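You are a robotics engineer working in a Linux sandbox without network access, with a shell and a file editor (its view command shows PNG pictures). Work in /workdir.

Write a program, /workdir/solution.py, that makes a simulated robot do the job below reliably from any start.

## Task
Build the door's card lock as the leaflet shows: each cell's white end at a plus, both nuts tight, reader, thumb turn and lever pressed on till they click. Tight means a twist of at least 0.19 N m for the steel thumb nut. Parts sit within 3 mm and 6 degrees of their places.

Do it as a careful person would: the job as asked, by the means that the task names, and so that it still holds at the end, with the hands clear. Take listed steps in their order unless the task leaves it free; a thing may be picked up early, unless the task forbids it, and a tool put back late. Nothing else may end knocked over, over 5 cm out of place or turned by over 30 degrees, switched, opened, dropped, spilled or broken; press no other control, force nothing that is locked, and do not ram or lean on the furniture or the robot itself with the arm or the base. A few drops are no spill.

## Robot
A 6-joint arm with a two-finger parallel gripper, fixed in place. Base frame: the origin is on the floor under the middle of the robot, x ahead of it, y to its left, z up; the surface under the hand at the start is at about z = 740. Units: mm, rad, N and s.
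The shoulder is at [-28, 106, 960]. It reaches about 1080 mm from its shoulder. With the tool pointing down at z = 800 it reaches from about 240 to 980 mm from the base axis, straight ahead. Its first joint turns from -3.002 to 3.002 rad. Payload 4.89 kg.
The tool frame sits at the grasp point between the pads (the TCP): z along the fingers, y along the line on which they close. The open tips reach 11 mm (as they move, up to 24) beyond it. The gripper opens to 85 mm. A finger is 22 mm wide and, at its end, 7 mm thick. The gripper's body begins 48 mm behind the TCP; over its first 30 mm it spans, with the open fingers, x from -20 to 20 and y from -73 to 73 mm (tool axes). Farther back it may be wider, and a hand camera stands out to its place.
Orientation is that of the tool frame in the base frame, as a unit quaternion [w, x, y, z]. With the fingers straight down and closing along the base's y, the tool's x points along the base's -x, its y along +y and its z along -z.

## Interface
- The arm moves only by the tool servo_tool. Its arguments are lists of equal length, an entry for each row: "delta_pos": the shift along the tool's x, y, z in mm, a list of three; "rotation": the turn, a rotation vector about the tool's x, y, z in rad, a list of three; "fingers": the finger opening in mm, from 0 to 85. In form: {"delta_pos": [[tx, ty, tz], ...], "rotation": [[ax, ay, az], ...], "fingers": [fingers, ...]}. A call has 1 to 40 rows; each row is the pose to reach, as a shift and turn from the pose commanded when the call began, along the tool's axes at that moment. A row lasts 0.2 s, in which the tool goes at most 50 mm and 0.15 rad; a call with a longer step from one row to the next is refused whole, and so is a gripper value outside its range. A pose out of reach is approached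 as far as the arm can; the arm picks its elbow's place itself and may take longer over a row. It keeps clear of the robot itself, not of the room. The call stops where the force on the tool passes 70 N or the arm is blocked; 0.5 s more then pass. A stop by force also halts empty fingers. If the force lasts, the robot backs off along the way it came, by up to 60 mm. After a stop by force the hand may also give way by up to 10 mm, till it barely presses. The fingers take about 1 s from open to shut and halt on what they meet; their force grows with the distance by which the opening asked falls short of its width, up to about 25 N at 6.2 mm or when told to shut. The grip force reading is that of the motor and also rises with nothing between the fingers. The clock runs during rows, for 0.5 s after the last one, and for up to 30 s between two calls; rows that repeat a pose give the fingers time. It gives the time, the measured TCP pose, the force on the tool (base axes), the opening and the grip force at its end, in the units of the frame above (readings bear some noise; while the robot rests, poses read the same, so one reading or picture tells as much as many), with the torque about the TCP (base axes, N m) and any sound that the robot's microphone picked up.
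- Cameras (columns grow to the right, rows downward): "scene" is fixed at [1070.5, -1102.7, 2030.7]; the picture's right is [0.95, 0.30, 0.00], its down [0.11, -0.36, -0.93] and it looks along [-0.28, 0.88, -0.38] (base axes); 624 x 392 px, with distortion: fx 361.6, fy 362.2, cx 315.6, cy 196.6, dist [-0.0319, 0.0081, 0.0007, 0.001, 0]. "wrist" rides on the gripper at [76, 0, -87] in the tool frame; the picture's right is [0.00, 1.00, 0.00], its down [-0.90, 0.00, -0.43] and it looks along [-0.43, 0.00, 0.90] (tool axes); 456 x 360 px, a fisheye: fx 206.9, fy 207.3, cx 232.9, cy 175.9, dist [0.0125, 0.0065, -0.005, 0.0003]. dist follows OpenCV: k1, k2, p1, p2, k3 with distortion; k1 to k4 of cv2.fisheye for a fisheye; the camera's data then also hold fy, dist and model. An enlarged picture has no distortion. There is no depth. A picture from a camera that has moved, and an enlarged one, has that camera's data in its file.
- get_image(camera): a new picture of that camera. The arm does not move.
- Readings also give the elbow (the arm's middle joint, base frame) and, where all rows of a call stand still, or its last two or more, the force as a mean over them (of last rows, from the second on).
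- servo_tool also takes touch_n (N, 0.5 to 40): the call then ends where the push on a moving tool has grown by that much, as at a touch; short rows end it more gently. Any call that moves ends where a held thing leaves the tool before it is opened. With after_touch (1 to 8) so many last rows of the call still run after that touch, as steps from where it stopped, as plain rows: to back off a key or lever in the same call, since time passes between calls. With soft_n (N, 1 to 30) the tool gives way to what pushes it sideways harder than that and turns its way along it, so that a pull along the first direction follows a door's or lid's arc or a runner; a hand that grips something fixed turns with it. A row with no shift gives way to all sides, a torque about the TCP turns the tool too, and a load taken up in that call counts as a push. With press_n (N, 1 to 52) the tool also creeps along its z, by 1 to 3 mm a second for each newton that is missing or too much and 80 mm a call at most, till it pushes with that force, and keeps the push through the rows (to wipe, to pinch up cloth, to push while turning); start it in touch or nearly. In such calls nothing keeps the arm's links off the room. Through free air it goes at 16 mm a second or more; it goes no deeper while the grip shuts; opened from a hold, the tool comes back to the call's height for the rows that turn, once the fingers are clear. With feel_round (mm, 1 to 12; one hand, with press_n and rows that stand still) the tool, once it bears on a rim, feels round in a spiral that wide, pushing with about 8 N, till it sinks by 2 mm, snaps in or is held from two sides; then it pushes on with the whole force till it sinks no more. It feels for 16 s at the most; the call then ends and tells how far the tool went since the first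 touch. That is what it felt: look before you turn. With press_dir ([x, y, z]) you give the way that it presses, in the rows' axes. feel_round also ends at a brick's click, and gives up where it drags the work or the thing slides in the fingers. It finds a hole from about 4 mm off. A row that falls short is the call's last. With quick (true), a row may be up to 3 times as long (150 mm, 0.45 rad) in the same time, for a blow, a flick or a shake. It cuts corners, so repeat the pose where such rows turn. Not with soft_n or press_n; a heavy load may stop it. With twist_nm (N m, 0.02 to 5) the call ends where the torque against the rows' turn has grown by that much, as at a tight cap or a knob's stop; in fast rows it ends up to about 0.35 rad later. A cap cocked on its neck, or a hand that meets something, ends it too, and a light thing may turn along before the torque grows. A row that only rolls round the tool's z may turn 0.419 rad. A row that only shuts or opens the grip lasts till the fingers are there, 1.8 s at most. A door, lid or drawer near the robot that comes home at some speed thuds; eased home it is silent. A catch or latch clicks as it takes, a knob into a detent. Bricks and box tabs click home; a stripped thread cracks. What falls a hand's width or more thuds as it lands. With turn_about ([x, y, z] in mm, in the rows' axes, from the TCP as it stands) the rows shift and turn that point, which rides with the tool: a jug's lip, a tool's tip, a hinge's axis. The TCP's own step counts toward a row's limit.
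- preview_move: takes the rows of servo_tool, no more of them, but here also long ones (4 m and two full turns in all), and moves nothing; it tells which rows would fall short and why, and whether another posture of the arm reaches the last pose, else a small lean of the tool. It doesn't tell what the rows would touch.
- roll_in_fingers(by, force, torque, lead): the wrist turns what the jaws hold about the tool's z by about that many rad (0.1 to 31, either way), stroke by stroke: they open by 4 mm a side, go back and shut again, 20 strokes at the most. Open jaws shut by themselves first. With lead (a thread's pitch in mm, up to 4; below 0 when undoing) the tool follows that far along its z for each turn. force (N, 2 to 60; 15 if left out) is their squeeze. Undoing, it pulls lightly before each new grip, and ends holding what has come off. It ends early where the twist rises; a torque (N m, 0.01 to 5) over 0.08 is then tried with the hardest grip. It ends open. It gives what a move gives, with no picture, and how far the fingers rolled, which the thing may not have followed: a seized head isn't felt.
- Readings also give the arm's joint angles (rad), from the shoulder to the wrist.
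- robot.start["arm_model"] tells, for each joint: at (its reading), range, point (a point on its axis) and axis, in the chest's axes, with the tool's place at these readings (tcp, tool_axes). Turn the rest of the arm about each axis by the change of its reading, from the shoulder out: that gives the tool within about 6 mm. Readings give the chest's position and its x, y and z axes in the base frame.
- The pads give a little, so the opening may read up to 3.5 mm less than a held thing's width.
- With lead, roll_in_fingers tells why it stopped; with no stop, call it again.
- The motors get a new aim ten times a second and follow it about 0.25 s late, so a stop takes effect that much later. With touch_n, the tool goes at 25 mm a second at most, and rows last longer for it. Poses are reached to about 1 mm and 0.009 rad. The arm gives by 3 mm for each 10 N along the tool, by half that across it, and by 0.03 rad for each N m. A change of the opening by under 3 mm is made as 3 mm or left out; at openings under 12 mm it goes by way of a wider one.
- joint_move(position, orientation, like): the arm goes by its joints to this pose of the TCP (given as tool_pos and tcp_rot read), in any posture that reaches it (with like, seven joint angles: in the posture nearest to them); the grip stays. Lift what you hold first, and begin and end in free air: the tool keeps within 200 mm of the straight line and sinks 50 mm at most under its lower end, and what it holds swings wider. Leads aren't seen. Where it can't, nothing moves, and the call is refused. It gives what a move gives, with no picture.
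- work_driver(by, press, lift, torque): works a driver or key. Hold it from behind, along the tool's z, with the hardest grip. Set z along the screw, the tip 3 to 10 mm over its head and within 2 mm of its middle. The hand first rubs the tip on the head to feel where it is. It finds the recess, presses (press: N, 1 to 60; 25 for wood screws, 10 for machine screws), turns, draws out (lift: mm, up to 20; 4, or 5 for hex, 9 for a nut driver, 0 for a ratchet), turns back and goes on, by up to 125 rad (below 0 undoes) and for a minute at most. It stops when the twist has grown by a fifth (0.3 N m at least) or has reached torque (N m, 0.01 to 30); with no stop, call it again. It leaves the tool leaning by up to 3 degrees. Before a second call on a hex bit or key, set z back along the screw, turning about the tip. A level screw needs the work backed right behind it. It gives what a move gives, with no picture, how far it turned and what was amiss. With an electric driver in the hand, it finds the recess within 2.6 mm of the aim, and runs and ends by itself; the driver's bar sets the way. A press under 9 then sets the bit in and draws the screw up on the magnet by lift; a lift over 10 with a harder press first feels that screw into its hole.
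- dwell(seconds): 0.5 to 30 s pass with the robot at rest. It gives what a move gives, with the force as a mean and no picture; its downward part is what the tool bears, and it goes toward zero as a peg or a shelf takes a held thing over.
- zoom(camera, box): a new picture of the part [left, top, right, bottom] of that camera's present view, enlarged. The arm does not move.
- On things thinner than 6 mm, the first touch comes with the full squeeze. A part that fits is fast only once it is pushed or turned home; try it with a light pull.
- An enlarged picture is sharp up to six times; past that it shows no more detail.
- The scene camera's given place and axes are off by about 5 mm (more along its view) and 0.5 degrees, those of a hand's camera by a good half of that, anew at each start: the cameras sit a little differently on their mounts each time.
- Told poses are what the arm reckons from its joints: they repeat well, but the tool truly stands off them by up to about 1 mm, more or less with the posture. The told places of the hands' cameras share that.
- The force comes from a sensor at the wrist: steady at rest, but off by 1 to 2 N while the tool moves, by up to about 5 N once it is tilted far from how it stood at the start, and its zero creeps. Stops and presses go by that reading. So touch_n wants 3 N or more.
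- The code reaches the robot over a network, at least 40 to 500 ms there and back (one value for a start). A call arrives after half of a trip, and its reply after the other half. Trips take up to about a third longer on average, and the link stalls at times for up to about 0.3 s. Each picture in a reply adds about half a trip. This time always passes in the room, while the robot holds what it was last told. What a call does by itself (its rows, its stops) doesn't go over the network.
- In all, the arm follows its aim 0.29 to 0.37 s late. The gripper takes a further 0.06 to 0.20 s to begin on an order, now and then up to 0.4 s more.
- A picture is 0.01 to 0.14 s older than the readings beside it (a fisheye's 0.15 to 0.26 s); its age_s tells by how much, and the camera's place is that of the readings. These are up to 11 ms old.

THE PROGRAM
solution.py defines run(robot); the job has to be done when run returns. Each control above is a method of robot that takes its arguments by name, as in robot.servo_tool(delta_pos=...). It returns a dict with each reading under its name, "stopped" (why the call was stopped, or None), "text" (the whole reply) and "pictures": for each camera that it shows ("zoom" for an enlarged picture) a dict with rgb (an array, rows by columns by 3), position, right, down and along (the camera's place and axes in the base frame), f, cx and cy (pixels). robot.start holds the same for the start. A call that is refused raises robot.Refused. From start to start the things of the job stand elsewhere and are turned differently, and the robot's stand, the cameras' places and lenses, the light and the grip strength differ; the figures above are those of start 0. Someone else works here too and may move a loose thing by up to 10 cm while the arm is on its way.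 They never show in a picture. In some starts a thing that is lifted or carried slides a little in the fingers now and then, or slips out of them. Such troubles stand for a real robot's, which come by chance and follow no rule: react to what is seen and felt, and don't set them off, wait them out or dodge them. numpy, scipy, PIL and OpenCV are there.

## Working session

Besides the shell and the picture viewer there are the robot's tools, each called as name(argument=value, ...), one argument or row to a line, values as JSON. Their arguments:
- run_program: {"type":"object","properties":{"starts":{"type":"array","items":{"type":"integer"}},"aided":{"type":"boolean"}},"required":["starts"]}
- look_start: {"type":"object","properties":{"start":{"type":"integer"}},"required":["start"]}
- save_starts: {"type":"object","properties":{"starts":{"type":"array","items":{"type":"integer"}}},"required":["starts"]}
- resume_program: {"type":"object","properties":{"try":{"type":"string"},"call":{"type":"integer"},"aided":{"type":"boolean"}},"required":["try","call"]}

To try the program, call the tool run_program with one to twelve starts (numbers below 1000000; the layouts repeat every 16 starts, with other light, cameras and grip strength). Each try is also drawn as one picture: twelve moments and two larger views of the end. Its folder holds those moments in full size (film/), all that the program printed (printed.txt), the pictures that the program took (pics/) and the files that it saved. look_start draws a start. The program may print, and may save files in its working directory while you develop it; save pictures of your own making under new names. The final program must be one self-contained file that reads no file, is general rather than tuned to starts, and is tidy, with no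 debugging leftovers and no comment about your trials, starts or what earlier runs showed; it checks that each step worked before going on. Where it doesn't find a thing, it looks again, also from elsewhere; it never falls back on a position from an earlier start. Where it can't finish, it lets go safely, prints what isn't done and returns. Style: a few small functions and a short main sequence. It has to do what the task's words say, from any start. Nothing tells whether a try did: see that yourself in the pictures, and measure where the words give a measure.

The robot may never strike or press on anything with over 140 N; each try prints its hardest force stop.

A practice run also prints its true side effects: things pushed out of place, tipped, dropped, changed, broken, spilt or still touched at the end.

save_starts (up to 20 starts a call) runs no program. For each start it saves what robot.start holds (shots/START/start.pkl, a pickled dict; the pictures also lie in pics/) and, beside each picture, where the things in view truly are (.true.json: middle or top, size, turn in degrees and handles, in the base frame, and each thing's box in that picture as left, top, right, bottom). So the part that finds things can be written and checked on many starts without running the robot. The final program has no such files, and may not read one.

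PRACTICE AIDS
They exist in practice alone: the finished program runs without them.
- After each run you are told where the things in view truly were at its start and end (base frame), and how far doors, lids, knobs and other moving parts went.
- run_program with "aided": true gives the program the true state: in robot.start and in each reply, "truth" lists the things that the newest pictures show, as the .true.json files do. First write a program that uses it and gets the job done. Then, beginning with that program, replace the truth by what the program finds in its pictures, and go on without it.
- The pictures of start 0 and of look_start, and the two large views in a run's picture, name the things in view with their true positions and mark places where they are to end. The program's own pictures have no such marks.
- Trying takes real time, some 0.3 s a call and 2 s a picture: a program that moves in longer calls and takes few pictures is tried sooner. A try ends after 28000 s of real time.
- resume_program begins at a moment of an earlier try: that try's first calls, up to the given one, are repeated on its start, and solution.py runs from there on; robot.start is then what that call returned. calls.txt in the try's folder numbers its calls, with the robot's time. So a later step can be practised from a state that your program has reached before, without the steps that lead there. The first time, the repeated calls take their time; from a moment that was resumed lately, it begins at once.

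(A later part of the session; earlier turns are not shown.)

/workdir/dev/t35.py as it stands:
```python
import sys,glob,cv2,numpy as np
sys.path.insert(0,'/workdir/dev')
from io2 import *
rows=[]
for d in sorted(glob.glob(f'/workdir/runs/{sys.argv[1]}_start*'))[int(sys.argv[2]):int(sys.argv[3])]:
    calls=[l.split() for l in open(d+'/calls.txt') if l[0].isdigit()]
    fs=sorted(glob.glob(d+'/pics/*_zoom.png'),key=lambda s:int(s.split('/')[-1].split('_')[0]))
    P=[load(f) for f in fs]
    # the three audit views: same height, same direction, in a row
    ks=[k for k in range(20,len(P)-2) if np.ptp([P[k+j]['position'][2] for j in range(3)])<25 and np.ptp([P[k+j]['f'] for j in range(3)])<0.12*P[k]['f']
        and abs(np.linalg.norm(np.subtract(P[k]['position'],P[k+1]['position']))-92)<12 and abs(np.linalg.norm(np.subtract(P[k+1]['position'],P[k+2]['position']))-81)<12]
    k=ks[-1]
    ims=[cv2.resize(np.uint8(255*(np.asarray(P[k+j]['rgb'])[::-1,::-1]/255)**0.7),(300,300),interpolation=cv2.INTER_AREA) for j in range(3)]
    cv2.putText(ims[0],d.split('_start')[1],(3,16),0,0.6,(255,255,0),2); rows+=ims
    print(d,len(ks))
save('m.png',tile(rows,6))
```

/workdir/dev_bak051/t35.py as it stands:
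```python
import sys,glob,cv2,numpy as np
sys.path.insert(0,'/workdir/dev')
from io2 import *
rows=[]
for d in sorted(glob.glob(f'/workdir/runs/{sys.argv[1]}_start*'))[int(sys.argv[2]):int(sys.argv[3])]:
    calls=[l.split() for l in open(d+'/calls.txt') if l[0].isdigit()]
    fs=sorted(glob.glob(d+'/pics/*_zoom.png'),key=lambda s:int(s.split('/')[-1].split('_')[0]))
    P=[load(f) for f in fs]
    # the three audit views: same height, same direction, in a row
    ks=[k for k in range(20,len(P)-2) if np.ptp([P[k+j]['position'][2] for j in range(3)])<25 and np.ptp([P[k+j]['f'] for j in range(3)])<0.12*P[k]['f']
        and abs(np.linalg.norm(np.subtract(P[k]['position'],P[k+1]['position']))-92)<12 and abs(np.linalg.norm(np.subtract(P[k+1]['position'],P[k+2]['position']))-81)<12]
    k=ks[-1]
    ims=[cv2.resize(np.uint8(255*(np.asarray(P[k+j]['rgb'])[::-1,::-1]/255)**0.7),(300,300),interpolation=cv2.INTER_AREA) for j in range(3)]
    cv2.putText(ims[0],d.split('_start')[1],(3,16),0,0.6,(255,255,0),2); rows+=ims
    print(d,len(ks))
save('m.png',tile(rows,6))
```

```bash
cd /workdir && python dev/t35.py 054 0 6 && cp pics/m.png pics/m_054a.png && python dev/t35.py 054 7 12 && cp pics/m.png pics/m_054b.png
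```

```text
/workdir/runs/054_start236 1
/workdir/runs/054_start237 1
/workdir/runs/054_start238 1
/workdir/runs/054_start239 1
/workdir/runs/054_start240 1
/workdir/runs/054_start241 1
/workdir/runs/054_start243 1
/workdir/runs/054_start244 1
/workdir/runs/054_start245 1
/workdir/runs/054_start246 1
/workdir/runs/054_start247 1
```

View /workdir/pics/m_054a.png

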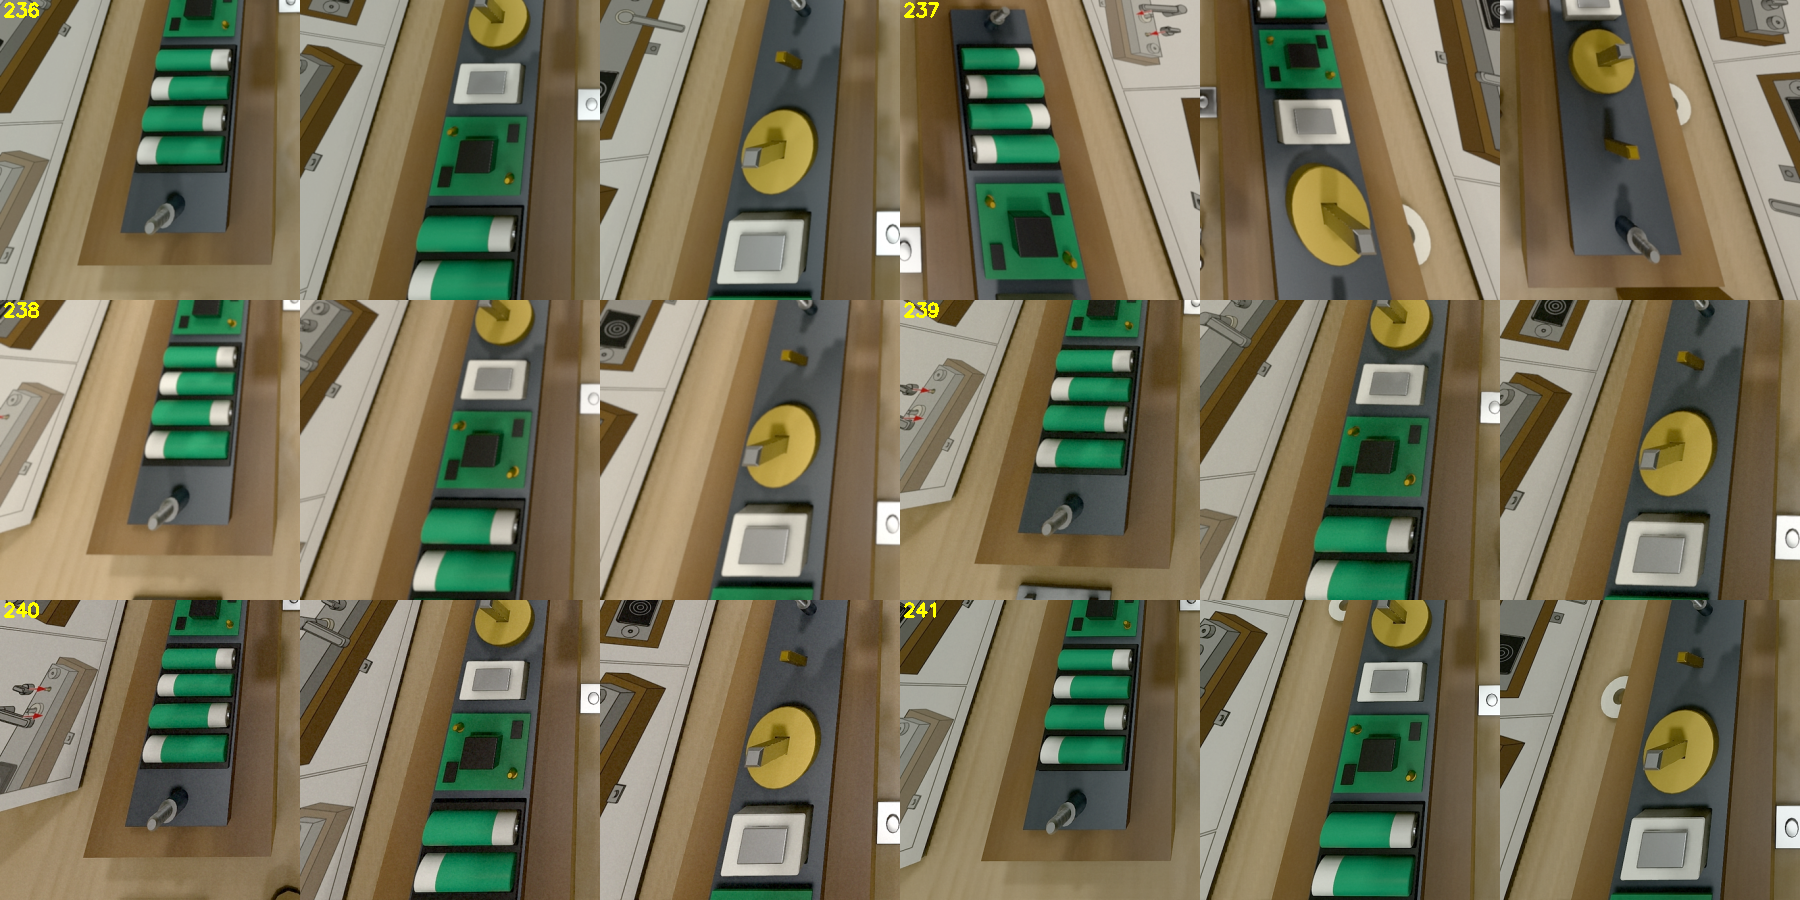

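View /workdir/pics/m_054b.png

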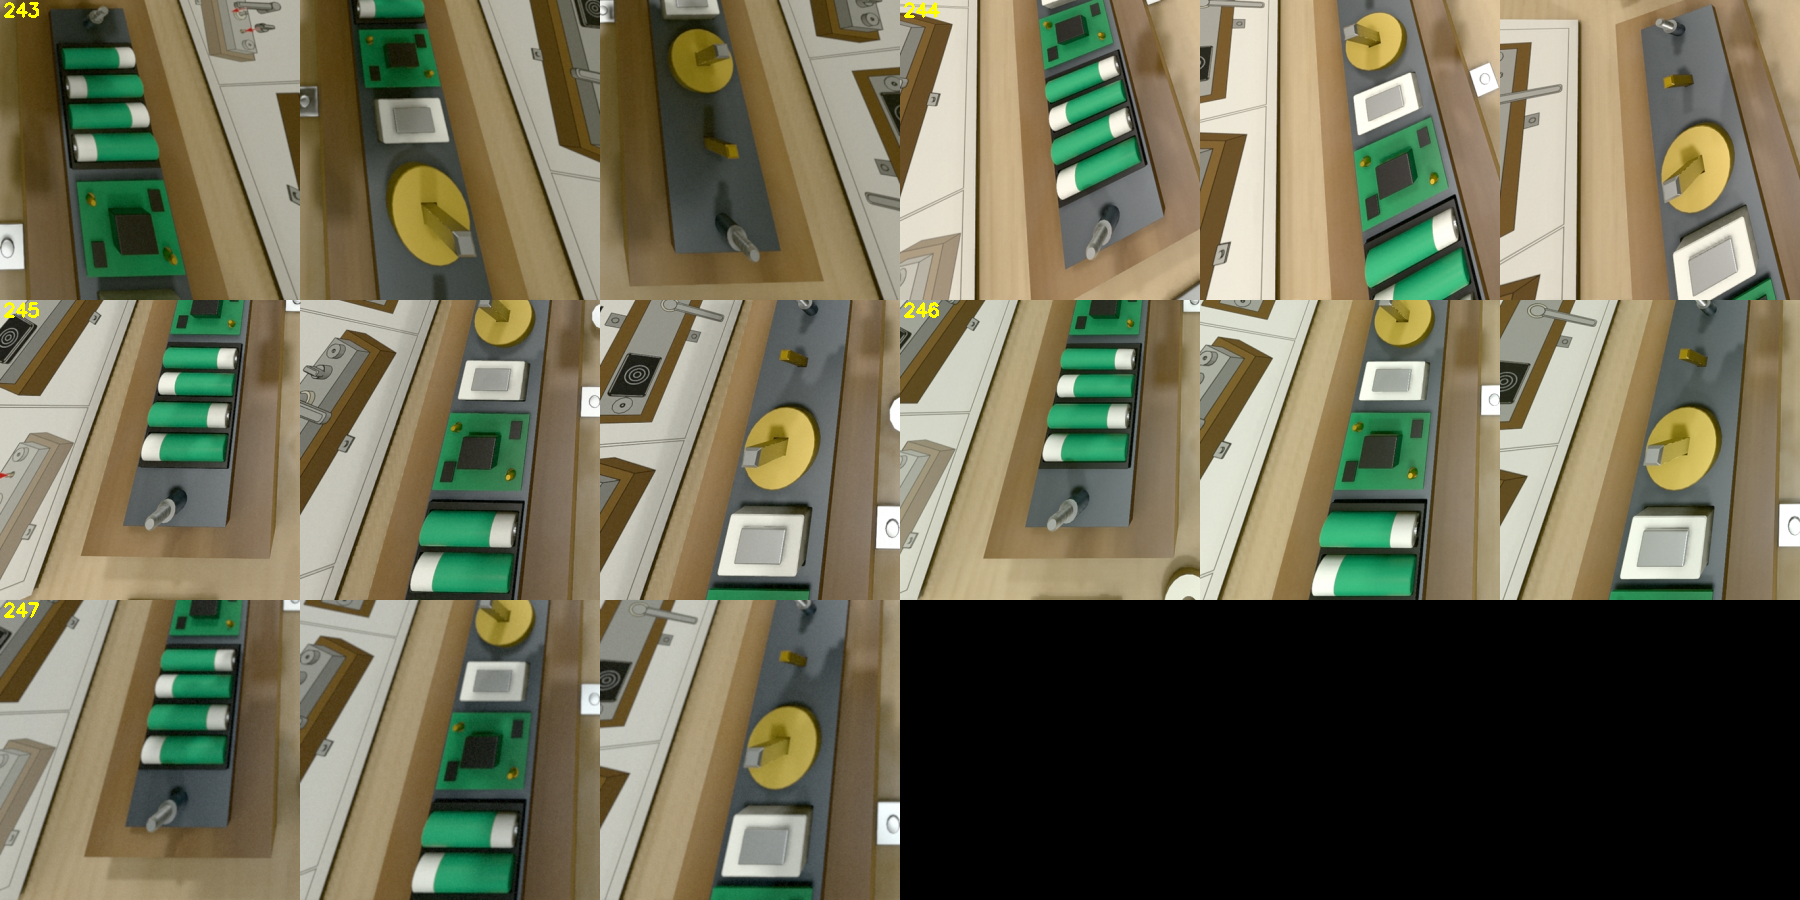

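```bash
cd /workdir && cat dev/p6.py
```

```text
def set_down(bench, grasp, seat):
    """Puts the held thing on the table."""
    arm, thing = bench.arm, bench.held
    lift(bench)
    hover = 8 + thing.kind.height / 4 + grasp.droop
    bench.travel(raised(seat @ grasp.rest, hover) @ grasp.tool, grasp.droop)
    arm.feel(-(hover + 5) * UP, 4, 1.5)
    release(bench)
    thing.pose, thing.astray = seat, True


def tighten(bench, nut):
    """Screws a nut down its stud until the twist at the wrist is well over what counts as tight."""
    arm = bench.arm
    tool = tool_pose(nut.pose[:3, 3] + (4 + tip_reach(26)) * UP, yaw_and_lean(arm.tool)[0])
    arm.opening, stopped = 38.0, None
    bench.travel(raised(tool, 15))
    arm.settle(tool, (0, 0, 0))
    for _ in range(6):
        stopped = arm.call("roll_in_fingers", by=31, force=15, torque=NUT_TWIST, lead=1)
        log("   rolled", (tool - arm.tool)[:3, 3], arm.state["text"].split("fingers rolled")[-1].replace("\n", " "))
        if stopped or tool[2, 3] - arm.tool[2, 3] > 8:
            break
    arm.grip(40)
    arm.move(raised(arm.aim, 45), speed=25)
    if "torque asked" not in (stopped or ""):
        raise Trouble("the nut does not come tight")


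def press_home(bench, thing):
    """Presses on a part's top with the shut fingertips, ever harder, until it clicks."""
    arm = bench.arm
    if not arm.clicked:
        top = apply(thing.pose, [0, 0, thing.kind.height]) + tip_reach(0) * UP
        arm.grip(0)
        bench.travel(tool_pose(top + 12 * UP, yaw_and_lean(arm.tool)[0]))
        if not arm.feel(-18 * UP, 4, 1.5) or arm.tool[2, 3] > top[2] + 4:
            raise Trouble(f"the {thing.kind.name} does not stand on its place")
        log("   top", arm.tool[2, 3] - top[2])
        for force in (14, 22, 30, 36):
            if not arm.clicked:
                arm.feel(-(force / 3 + 5) * UP, np.clip(force - arm.state["force"][2], 4, force), 0.7)
                log("   pressed", force, arm.clicked, arm.tool[2, 3] - top[2], arm.state["force"])
        arm.move(raised(arm.aim, 40), speed=25)
        arm.grip(70)
    if not arm.clicked:
        raise Trouble(f"the {thing.kind.name} does not click")


# ---------------------------------------------------------------- the job

NUT_TWIST = 0.3
INSIDE = [
    Step(LONG, pose(LEVER_AT, 0, -30), 30, 5),
    Step(SHORT, pose(TURN_AT, 0, -30), 30, 5),
    Step(MOTOR, pose(MOTOR_AT, 0, -6.8), 7, 3),
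    Step(CASSETTE, pose(LEVER_AT), 45, 5),
    Step(HOLDER, pose(HOLDER_AT, 0, -6.8), 7, 4.5, nudges=((0, 0), (0, 0), (0.5, 0.3), (-0.5, -0.3))),
    Step(BOARD, pose(BOARD_AT, 0, 3.2), 8, 3),
    *[Step(CELL, pose(u, 0, 3.1) @ spin(side * PI / 2), 7, 4.5, host=HOLDER,
           nudges=((0.4, 0), (0.4, 0), (1.3, 0), (-0.5, 0))) for u, side in zip(SLOTS, PLUS_SIDE)],
]
OUTSIDE = [
    Step(COVER, pose(z=-10), 29, 4),
    *[Step(NUT, pose(u, 0, 19), 13, 9, tighten) for u in STUDS],
    Step(BUSH, pose(LEVER_AT, 0, 19), 26, 5),
    Step(READER, pose(HOLDER_AT, 0, 16), 3, 2.1, press_home),
    Step(TURN, pose(TURN_AT, 0, 19), 13, 4, press_home),
    Step(LEVER, pose(LEVER_AT, 0, 27), 18, 4, press_home),
]


def seats_of(bench, step):
    host = next(t for t in bench.things if t.kind is step.host)
    return [host.pose @ step.at @ spin(2 * PI * k / step.kind.symmetry) for k in range(step.kind.symmetry)]


def grasp_to_fit(bench, thing, seats):
    """A grasp and a seat for a part as it lies, if there are any. Tall parts can be fitted with a leaning hand."""
    kind = thing.kind
    choice = choose_grasp(bench, thing, fitting_grasps(kind), seats)
    for _ in range(1 + kind.reversible if kind.stand else 0):
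        choice = choice or choose_grasp(bench, thing, pinching_grasps(thing, False), seats)
        if kind.reversible and not choice:
            thing.pose = thing.pose @ tipped(kind.middle, OVER)
    return choice


def grasp_to_shift(bench, thing):
    """A grasp for a part as it lies, and a free place to put it, if there are any."""
    places, skews = bench.free_places(thing), (0, 0.18, -0.18, 0.33, -0.33)
    choices = (choose_grasp(bench, thing, pinching_grasps(thing, True, skew), places) for skew in skews)
    return next(filter(None, choices), None)


def handiest(bench, step):
    """The loose part of a step's kind that is easiest to take."""
    def cost(thing):
        choice = grasp_to_fit(bench, thing, seats_of(bench, step))
        return choice[0].cost if choice else 1e3
    things = bench.loose(step.kind)
    return min(things, key=cost) if len(things) > 1 else things[0]


def pressing_grasps(bench, thing, lean, nearer):
    """The ways to rest the shut fingertips on a thing, leaning outward, a share of its radius this side of its middle."""
    outward = unit((thing.middle - bench.arm.AXIS) * [1, 1, 0])
    spot = bench.level(apply(thing.pose, thing.kind.points.mean(0)) - nearer * thing.kind.radius * outward, 0)[:3, 3]
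    for yaw in np.arange(0, 2 * PI, PI / 8):
        tool = tool_pose((0, 0, 0), yaw, lean * np.cross(outward, UP))
        points = apply(tool, hand_points(0, 3))
        tool = pose(*spot - points[points[:, 2] < points[:, 2].min() + 2].mean(0)) @ tool
        height = thing.kind.shape.escape(apply(inv(thing.pose) @ tool, hand_points(5, 3)), thing.pose[2, :3]).max()
        if height > 1:
            yield Grasp(0, inv(thing.pose) @ raised(tool, height + 0.5), 0, np.eye(4))


def way_to_the_open(bench, thing):
    """A short shift along the table that takes a thing away from all else and, given the choice, to the door's front."""
    points, front = apply(thing.pose, thing.kind.points), apply(bench.door.pose, [0, -150, 0])

    def cost(way):
        gaps = bench.gaps(points + way, thing).items()
        crowding = sum((30 - gap) ** 2 * (3 if t.fitted else 1) for t, gap in gaps if gap < 30)
        return crowding + 4 * norm(thing.middle + way - front)

    turns = np.arange(0, 2 * PI, PI / 8) + CHANCE.uniform(0, PI / 8)
    return min((apply(spin(turn), [35, 0, 0]) for turn in turns), key=cost)


def drag(bench, thing):
    """Draws a part that the fingers cannot get round some way into the open, with their shut tips on its top."""
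    arm, way = bench.arm, way_to_the_open(bench, thing)

    def clearance(grasp):
        return min(room(bench, thing, T, grasp) for T in (thing.pose, pose(*way) @ thing.pose))

    for lean, nearer in product((0, 0.3, 0.6, 0.75, 0.9), (0, 0.3, 0.55)):
        grasp = max(pressing_grasps(bench, thing, lean, nearer), key=clearance, default=None)
        if grasp and clearance(grasp) > 0:
            break
    else:
        raise Trouble(f"there is no way to take the {thing.kind.name}")
    log("DRAG", thing.kind.name, way @ bench.door.pose[:3, :3], clearance(grasp), lean, nearer)
    arm.grip(0)
    bench.travel(raised(thing.pose @ grasp.tool, 12))
    if arm.feel(-28 * UP, 4, 1.5):
        rows = [pose(*share * way) @ arm.aim for share in np.linspace(0, 1, 15)]
        arm.servo(rows, press_n=10, press_dir=(-arm.tool[2, :3]).tolist())
        thing.pose = pose(*way) @ thing.pose
    thing.astray = True
    arm.move(raised(arm.aim, 45), speed=25)
    arm.grip(60)


def shift(bench, thing, views):
    """Moves a part that lies awkwardly to a free place, and turns it upright as far as the hand can."""
    choice = grasp_to_shift(bench, thing)
    if not choice:
        return drag(bench, thing)
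    log("SHIFT", thing.kind.name, apply(inv(bench.door.pose), choice[1][:3, 3]))
    grip(bench, thing, choice[0], views)
    set_down(bench, *choice)


def advance(bench, step, thing):
    """Does what a part needs next, as it is found: shifts it, or fits it. Tells whether it then sits in its place."""
    views, seats = bench.locate(thing), seats_of(bench, step)
    seat = next((seat for seat in seats if sits(thing, seat, step.rest)), None)
    if seat is not None and not step.finish and seated(bench, thing, seat):
        return True
    if seat is None or not step.finish:
        choice = grasp_to_fit(bench, thing, seats)
        if not choice:
            shift(bench, thing, views)
            return False
        grasp, seat = choice
        grip(bench, thing, grasp, views)
        bench.arm.clicked = False
        insert(bench, step, seat)
        release(bench)
    if step.finish:
        step.finish(bench, thing)
    return seated(bench, thing, seat)


def clear_hand(bench):
    """After trouble: puts down what the hand still holds, opens it and lifts it clear."""
    arm, thing = bench.arm, bench.held
    if thing and arm.grip(0) > 2:
        tool, width = inv(bench.in_hand), round(arm.state["grip_width"])
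        grasp = Grasp(0, tool, width, resting(thing.kind, tool, width))
        try:
            for seat in bench.free_places(thing):
                if room(bench, thing, raised(seat @ grasp.rest, 4.5), grasp) > 2:
                    return set_down(bench, grasp, seat)
        except Trouble as trouble:
            print(trouble)
        if arm.grip(0) > 2:
            arm.feel(-110 * UP, 4)
    if thing:
        thing.pose, bench.held = bench.level(apply(arm.tool @ bench.in_hand, thing.kind.middle), 0), None
    arm.grip(min(85, max(arm.opening, arm.state["grip_width"] + 6)))
    arm.move(raised(arm.aim, 45), speed=25)


def do(bench, step):
    """Fits one part, looking and trying again after trouble."""
    thing, searches, troubled = handiest(bench, step), 0, False
    bench.arm.clicked = False
    for _ in range(14):
        try:
            if troubled:
                clear_hand(bench)
            troubled = False
            if advance(bench, step, thing):
                thing.fitted = step
                return log.after_step(bench, step)
        except Trouble as trouble:
            print(f"{step.kind.name}: {trouble}")
            log("TROUBLE", trouble, "call", bench.arm.robot.calls)
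            log.after_trouble(bench, thing, trouble)
            thing.astray, troubled, searches = True, True, searches + isinstance(trouble, Lost)
        if searches == 3:
            break
    raise Trouble(f"the {step.kind.name} could not be fitted")


def undone(bench, steps):
    return [step for step in steps if not any(t.fitted is step for t in bench.things)]


def audit(bench, steps):
    """Looks again at the parts of these steps; one that has left its seat counts as loose again."""
    door = bench.door.pose
    views = [bench.look_down(apply(door, [u, 0, 0]), 190, 150, aside=-70 * door[:3, 1])
             for u in (HOLDER_AT, 0, TURN_AT - 25)]
    for thing in [t for t in bench.things if t.fitted in steps]:
        seat = min(seats_of(bench, thing.fitted), key=lambda seat: norm(seat - thing.pose))
        if not seated(bench, thing, seat, nearest_views(views, thing.middle)[0], leeway=3):
            thing.fitted = None


def build(bench):
    """Fits the inner parts, makes sure of them before the cover hides them, and fits the outer parts."""
    for _ in range(3):
        for step in undone(bench, INSIDE):
            do(bench, step)
        audit(bench, INSIDE)
        if not undone(bench, INSIDE):
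            break
    else:
        raise Trouble("the inner parts do not stay in their places")
    for step in undone(bench, OUTSIDE):
        do(bench, step)


def withdraw(bench):
    """Leaves the hand empty, open and well over the work."""
    try:
        if bench.held:
            clear_hand(bench)
        bench.arm.grip(min(85, max(bench.arm.opening, bench.arm.state["grip_width"] + 6)))
        bench.arm.move(raised(bench.arm.aim, 80), speed=25)
    except Trouble as trouble:
        print(trouble)


def run(robot):
    bench = Bench(Arm(robot))
    try:
        bench.calibrate(bench.find_door())
        bench.survey()
        build(bench)
    except Trouble as trouble:
        print(f"Stopped: {trouble}.")
    withdraw(bench)
    missing = [step.kind.name for step in undone(bench, INSIDE + OUTSIDE)]
    print(f"Not fitted: {', '.join(missing)}." if missing else "The lock is built.")
```

```bash
cd /workdir && cat dev/p5.py
```

```text
# ---------------------------------------------------------------- picking

STEEPEST = 1.1  # the most that the hand leans


@dataclass
class Grasp:
    cost: float
    tool: np.ndarray  # the tool's pose in the thing's frame
    width: float
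    rest: np.ndarray  # the thing's pose, as it is let go, in the frame of its seat
    gape: float = 0   # how much wider the thing is between the pads before it swings into line
    droop: float = 0  # how far it may swing down, being held off its middle


def closings(kind, direction):
    """The hand pointing down and closing along a direction of a thing, in all the ways round that are alike."""
    ways = np.lcm(kind.symmetry, 2)
    return [spin(2 * PI * way / ways) @ pose(turn=direction) @ DOWN for way in range(ways)]


@lru_cache
def fitting_grasps(kind):
    """The ways to hold a kind of thing from above."""
    grasps = []
    for rank, (direction, width, tips, side) in enumerate(kind.grips):
        for hand, lean, higher in product(closings(kind, direction), (0, 0.12, -0.12, 0.24, -0.24), (0, 1.5)):
            corner = side - 7 * lean / 0.24
            tool = (pose(z=tips + higher + (11 - abs(corner)) * abs(np.sin(lean))) @ hand
                    @ pose(turn=(0, lean, 0)) @ pose(-corner, 0, -tip_reach(width)))
            cost = 0.3 * rank + 10 * abs(lean) + 4 * (higher + max(0, tips - kind.grips[0][2]))
            grasps.append(Grasp(cost, tool, width, np.eye(4)))
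    return grasps


def resting(kind, tool, width):
    """The most upright pose in which a hand can put a thing on the table; from there it tips into its seat."""
    axis = unit(np.cross(UP, tool[:3, 2]) + 1e-6 * tool[:3, 1])
    for tilt in np.arange(max(0, lean_of(tool) - STEEPEST + 0.01), PI, 0.1):
        T = pose(turn=tilt * axis)
        pivot = kind.points[apply(T, kind.points)[:, 2].argmin()]
        T = pose(*pivot * [1, 1, 0] - apply(T, pivot)) @ T
        if apply(T @ tool, hand_points(width + 5, 12))[:, 2].min() > 0:
            break
    return T


def pinching_grasps(thing, to_table, skew=0):
    """The ways to take a thing from any side that it shows; those that let it be put down upright are cheapest.

    With a skew the hand stands turned by that much, and the thing swings into line as the fingers shut.
    """
    kind, grasps = thing.kind, []
    for direction, width, point in kind.pinches:
        gape = round(width / np.cos(skew) - width + 30 * abs(np.tan(skew)))
        for hand, lean in product(closings(kind, direction), np.arange(-PI, PI, PI / 24)) if width + gape < 80 else ():
            hand = pose(*point, skew * thing.pose[2, :3]) @ hand @ pose(turn=(0, lean, 0))
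            for bite, corner in product((0, 1.5, 3, 7), (0, 8.5, -8.5)) if handy(thing.pose @ hand) else ():
                tool = hand @ pose(corner, 0, bite - tip_reach(width))
                rest = resting(kind, tool, width) if to_table else np.eye(4)
                cost = 12 * norm(turn_of(rest)) + 3 * lean_of(thing.pose @ tool) + 2 * lean_of(rest @ tool)
                cost += abs(corner) / 6 + 8 / (1 + bite) + abs(skew) * width / 4 + norm(point[:2]) / 4
                grasps.append(Grasp(cost, tool, width, rest, gape, min(35, 2.5 * norm(point[:2]))))
    return grasps


def handy(tool):
    return lean_of(tool) < STEEPEST and abs(tool[2, 1]) < 0.6


def way_out(tool):
    """The steepest way along the pads."""
    return unit(UP - tool[2, 1] * tool[:3, 1])


def room(bench, thing, T, grasp):
    """How far the hand, shut or slightly open, stays from all else when the thing is at T; -1 where it cannot be."""
    arm, tool, hand = bench.arm, T @ grasp.tool, hand_points(grasp.width + grasp.gape + 5, 3)
    if not (handy(tool) and arm.reaches(tool) and arm.reaches(raised(tool, 100))):
        return -1
    points, joints = apply(tool, np.vstack([hand, hand_points(grasp.width, 3)])), arm.posture(tool)[2]
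    if points[:, 2].min() < bench.table + 0.4 or (bench.ground(joints, 60) > joints[:, 2]).any():
        return -1
    if thing.kind.shape.escape(apply(grasp.tool, hand), way_out(tool) @ T[:3, :3]).any():
        return -1
    return bench.clearance(points, thing)


def unseen(bench, thing, tool):
    """The share of a thing that others hide from the camera as the hand comes down on it."""
    eye = (raised(tool, 25) @ bench.arm.mount)[:3, 3]
    return bench.solids(thing.middle, 80, thing).hides(apply(thing.pose, thing.kind.points), eye).mean()


def choose_grasp(bench, thing, grasps, seats):
    """The best grasp that has room both where the thing lies and at one of the seats, and that seat."""
    least, best = np.inf, None
    for grasp in sorted(grasps, key=lambda g: g.cost):
        if grasp.cost + 1 > least:
            break
        tool, here = thing.pose @ grasp.tool, room(bench, thing, thing.pose, grasp)
        if here < 0.5:
            continue
        snags = sum(norm((tool - other) * [15, 15, 15, 1]) < 5 for other in bench.snags)
        picking = grasp.cost + max(0, 6 - here) + 4 * unseen(bench, thing, tool) + 10 * snags
        for seat in seats if picking < least else ():
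            rolls = [abs(bench.arm.posture(T)[1]) for T in (tool, seat @ grasp.rest @ grasp.tool)]
            cost = picking + 0.1 * sum(rolls) + max(0, max(rolls) - 2.5)
            if cost < least:
                there = room(bench, thing, raised(seat @ grasp.rest, 4.5), grasp)
                if there > 1.2 and cost + 3 * max(0, 2.4 - there) < least:
                    least, best = cost + 3 * max(0, 2.4 - there), (grasp, seat)
    return best


def grip(bench, thing, grasp, views):
    """Comes down on a thing, looks at it once more on the way, and grips it."""
    arm, kind, goal = bench.arm, thing.kind, thing.pose @ grasp.tool
    arm.opening = min(85, round(grasp.width + grasp.gape + np.clip(2 + 2 * room(bench, thing, thing.pose, grasp), 5, 9)))
    depth = apply(thing.pose, kind.points)[:, 2].max() - apply(goal, hand_points(arm.opening, 12))[:, 2].min()
    way = way_out(goal) / way_out(goal)[2]
    log("grasp", inv(grasp.tool)[:3, 3], "width", grasp.width, "lean", lean_of(goal), "then", lean_of(grasp.rest @ grasp.tool), "rest", norm(turn_of(grasp.rest)), "cost", grasp.cost, "open", arm.opening)
    bench.snags.append(goal)
    bench.travel(pose(*(depth + 15) * way) @ goal)
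    view = arm.look(thing.middle, 2 * kind.radius + 25)
    T = bench.refit(thing, thing.pose, views + [view]).pose
    seen = fit(kind.shape + bench.solids(thing.middle, 80, thing).moved(inv(T)), T, [view], (0.3,) * 3 + (0.003,) * 3, 0)
    log("pregrasp", kind.name, seen.support, (inv(thing.pose) @ T)[:3, 3], "z", T[2, 3] - bench.table, "tilt", np.degrees(np.arccos(T[2, 2].clip(-1, 1))))
    if seen.support < 0.4 * (1 - unseen(bench, thing, goal)):
        raise Trouble(f"the {kind.name} is not where it was")
    thing.pose, goal = T, T @ grasp.tool
    goal = raised(goal, max(0, bench.table + 0.4 - apply(goal, hand_points(grasp.width, 12))[:, 2].min()))
    arm.move(pose(*(depth + 7) * way) @ goal)
    if arm.feel(goal[:3, 3] - arm.aim[:3, 3], 5) and arm.tool[2, 3] > goal[2, 3] + 1.5:
        raise Trouble(f"the fingers met something beside the {kind.name}")
    width = arm.grip(0)
    log("   grip", width, grasp.width, arm.state["force"], (inv(goal) @ arm.tool)[:3, 3])
    if not grasp.width - 4 < width < grasp.width + grasp.gape + 2:
        raise Trouble(f"the {kind.name} is not in the fingers")
    bench.snags.pop()
    bench.held, bench.in_hand = thing, inv(arm.tool) @ T
    bench.in_hand[1, 3] = inv(grasp.tool)[1, 3]


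def check_hold(bench):
    """Measures how the held thing sits in the fingers, in which it may have slid or turned; gives the picture."""
    arm, kind = bench.arm, bench.held.kind
    middle = apply(arm.tool @ bench.in_hand, kind.middle)
    view = arm.look(middle, 2 * kind.radius + 30)
    around = bench.solids(middle, 80, bench.held).moved(inv(view.tool))

    def fitted(in_hand, slack, reach, doubt=0):
        found = fit(kind.shape.moved(in_hand) + around, view.tool, [view], slack, reach)
        return Fit(found.sure - doubt, found.support, found.length, inv(view.tool) @ found.pose @ in_hand, found.mount)

    best = fitted(bench.in_hand, (0.3, 0.5, 0.2, 0.01, 0.005, 0.03), 2)
    log("   hold", best.support, best.sure, (best.pose @ inv(bench.in_hand))[:3, 3], np.degrees(turn_of(best.pose @ inv(bench.in_hand))), arm.state["grip_width"])
    if best.sure < 0.62 or norm((best.pose @ inv(bench.in_hand))[:3, 3]) > 1:
        down = -view.tool[2, :3] * [1, 0, 1]
        slides = [pose(*far * down) @ bench.in_hand for far in np.arange(0, kind.height / 3 + 4, 2)]
        slid = [fitted(T, (0.4, 0.5, 1, 0.01, 0.01, 0.03), 2, 0.12) for T in slides]
        turned = [fitted(tipped((0, 0, 17), (0, turn, 0)) @ T, (3, 0.5, 3, 0.03, 0.1, 0.05), 5, 0.18)
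                  for T in slides[::3] for turn in ((0,) if kind is CELL else (0, 0.3, -0.3, 0.6, -0.6))]
        turned = [f for f in turned if f.length > 1.15 * best.length]  # a turn must do more than hide faint edges
        log("   slid?", *[(round(f.sure, 2).item(), (f.pose - bench.in_hand)[:3, 3], np.degrees(turn_of(f.pose @ inv(bench.in_hand)))) for f in (max(slid), max(turned or slid))], "TAKEN" * bool(max(slid + turned) > best))
        best = max(best, *slid, *turned)
    if best.support < 0.3:
        raise Trouble(f"the {kind.name} is not seen in the fingers")
    bench.in_hand = best.pose
    return view


# ---------------------------------------------------------------- placing

@dataclass(eq=False)
class Step:
    kind: Kind
    at: np.ndarray        # the seat in the host's frame
    entry: float          # how far over its seat the part first meets its place
    rest: float           # how far over its seat it may be let go
    finish: callable = None
    host: Kind = DOOR
    nudges: tuple = ()    # for parts that tip or wedge when the hand feels round: shifts to try in turn instead


def drift(bench, view, hidden_by, host=DOOR):
    """The small shift that takes the host, or the door with all that is on it, to where a picture shows it."""
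    door = bench.door.pose
    lock = joined([(t.kind.shape if host in (DOOR, t.kind) else t.kind.shape.bulk()).moved(t.pose)
                   for t in bench.things if t.fitted] + [hidden_by.bulk()]).moved(inv(door))
    best = fit(lock, door, [view], (1, 1, 0.4, 0.001, 0.001, 0.003), 2)
    log("   drift", best.support, (inv(door) @ best.pose)[:3, 3], np.degrees(turn_of(inv(door) @ best.pose)[2]))
    return best.pose @ inv(door) if best.support > 0.4 else np.eye(4)


def height_over(kind, T, seat):
    """How far the highest side of a thing stands over its seat."""
    return (apply(T, kind.points) - apply(seat, kind.points))[:, 2].max()


def sits(thing, seat, height):
    """Whether a thing is at its seat and no more than a height over it."""
    miss = inv(seat) @ thing.pose
    turned = thing.kind.symmetry < 12 and abs(heading(miss)) > 0.09
    return norm(miss[:2, 3]) < 2.5 and not turned and height_over(thing.kind, thing.pose, seat) < height


def lift(bench):
    """Draws the held thing straight up, clear of where it stood."""
    bench.arm.move(max(raised(bench.arm.aim, 20), bench.route()[0], key=lambda T: T[2, 3]), speed=15)


def lower(bench, step, goal, firmly):
    """Feels down towards the goal; a part that is stopped short is wiggled, or firmly pressed round, to find its hole."""
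    arm, stopped_at = bench.arm, np.inf

    def miss():
        log.miss(inv(goal) @ arm.tool @ bench.in_hand, arm)
        return (arm.tool @ bench.in_hand - goal)[:3, 3]

    arm.feel(-(miss()[2] + 1) * UP, 4, 1.5)
    for _ in range(2):
        if not step.rest < miss()[2] < stopped_at - 1.5 or norm(miss()[:2]) > 3.5:
            break
        stopped_at = miss()[2]
        if firmly:
            log("   feel round")
            arm.servo([arm.aim] * 3, press_n=9, feel_round=2.5, press_dir=(-arm.tool[2, :3]).tolist())
        else:
            log("   wiggle")
            arm.wiggle()
        arm.feel(-(miss()[2] + 1) * UP, 4, 1.5)
    log.miss(inv(goal) @ arm.tool @ bench.in_hand, arm)


def insert(bench, step, seat):
    """Carries the held thing over its seat and lowers it in, aiming by the camera."""
    arm, kind = bench.arm, step.kind
    hover, as_gripped = step.entry + 3 + kind.height / 25, bench.in_hand

    def check():
        view = check_hold(bench)
        grasp = Grasp(0, inv(bench.in_hand), round(arm.state["grip_width"]), np.eye(4))
        if norm(turn_of(as_gripped @ grasp.tool)) > 0.15 and room(bench, bench.held, raised(seat, 4.5), grasp) < 1:
            raise Trouble(f"the {kind.name} has turned in the fingers")
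        return view

    def aim():
        view = check()
        return drift(bench, view, kind.shape.moved(view.tool @ bench.in_hand), step.host) @ seat

    lift(bench)
    check()
    bench.travel(raised(seat, step.entry + 10 + kind.height / 3) @ inv(bench.in_hand))
    goal = aim()
    for attempt, nudge in enumerate(step.nudges or [(0, 0)] * 5):
        arm.settle(raised(goal @ pose(*nudge), hover) @ inv(bench.in_hand), bench.in_hand[:3, 3])
        lower(bench, step, goal, firmly=attempt and not step.nudges)
        goal = aim()
        log("   height", height_over(kind, arm.tool @ bench.in_hand, goal))
        if height_over(kind, arm.tool @ bench.in_hand, goal) < step.rest + 0.8:
            return
        arm.move(raised(arm.aim, max(3, hover - (arm.tool @ bench.in_hand - goal)[2, 3])), speed=10)
    raise Trouble(f"the {kind.name} does not go into its place")


def release(bench):
    arm, thing = bench.arm, bench.held
    thing.pose, bench.held = arm.tool @ bench.in_hand, None
    arm.grip(arm.state["grip_width"] + 6)
    arm.move(raised(arm.aim, 45), speed=25)


def seated(bench, thing, seat, view=None, leeway=1.5):
    """Looks whether a thing sits in its seat; in doubt, also from the sides."""
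    arm, kind = bench.arm, thing.kind
    middle, size = apply(seat, kind.middle), 2 * kind.radius + 60
    shape, views = kind.shape + bench.solids(middle, 100, thing).moved(inv(seat)), []
    for way in (None, 0.5, 2.6, 4.7):
        if way:
            view = bench.look_down(middle, max(190, size), size, aside=apply(spin(heading(seat) + way), [90, 0, 0]))
        view = view or arm.look(middle, size)
        view.camera = inv(drift(bench, view, kind.shape.moved(seat))) @ view.camera
        views.append(view)
        slack = (1, 1, 2, 0.002 if kind is CELL else 0.05, 0.05, 0.05)
        best = max(fit(shape, seat @ spin(yaw), views, slack, 3) for yaw in ((0, 0.17, -0.17) if kind is NUT else (0,)))
        if way:
            level = fit(shape, seat, views, (0.7, 0.7, 0.3, 0.003, 0.003, 0.03))
            best = level if level.sure > best.sure - 0.03 else best
        miss = inv(seat) @ best.pose
        unclear = best.support < 0.35 + 0.4 / len(views) or kind is CELL and whiter_ahead(seat, views) < 0.2
        thing.pose, thing.astray = best.pose, unclear
        log("   verify", kind.name, best.support, miss[:3, 3], np.degrees(turn_of(miss)), height_over(kind, thing.pose, seat), whiter_ahead(seat, views) if kind is CELL else "")
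        if not unclear and sits(thing, seat, leeway + 0.1 * len(views) + kind.radius / 200):
            thing.pose = seat @ pose(*miss[:2, 3]) @ spin(heading(miss))
            return True
    print(f"{kind.name}: it does not sit in its place")
    log("TROUBLE not seated", kind.name, "call", bench.arm.robot.calls)
    return False
```

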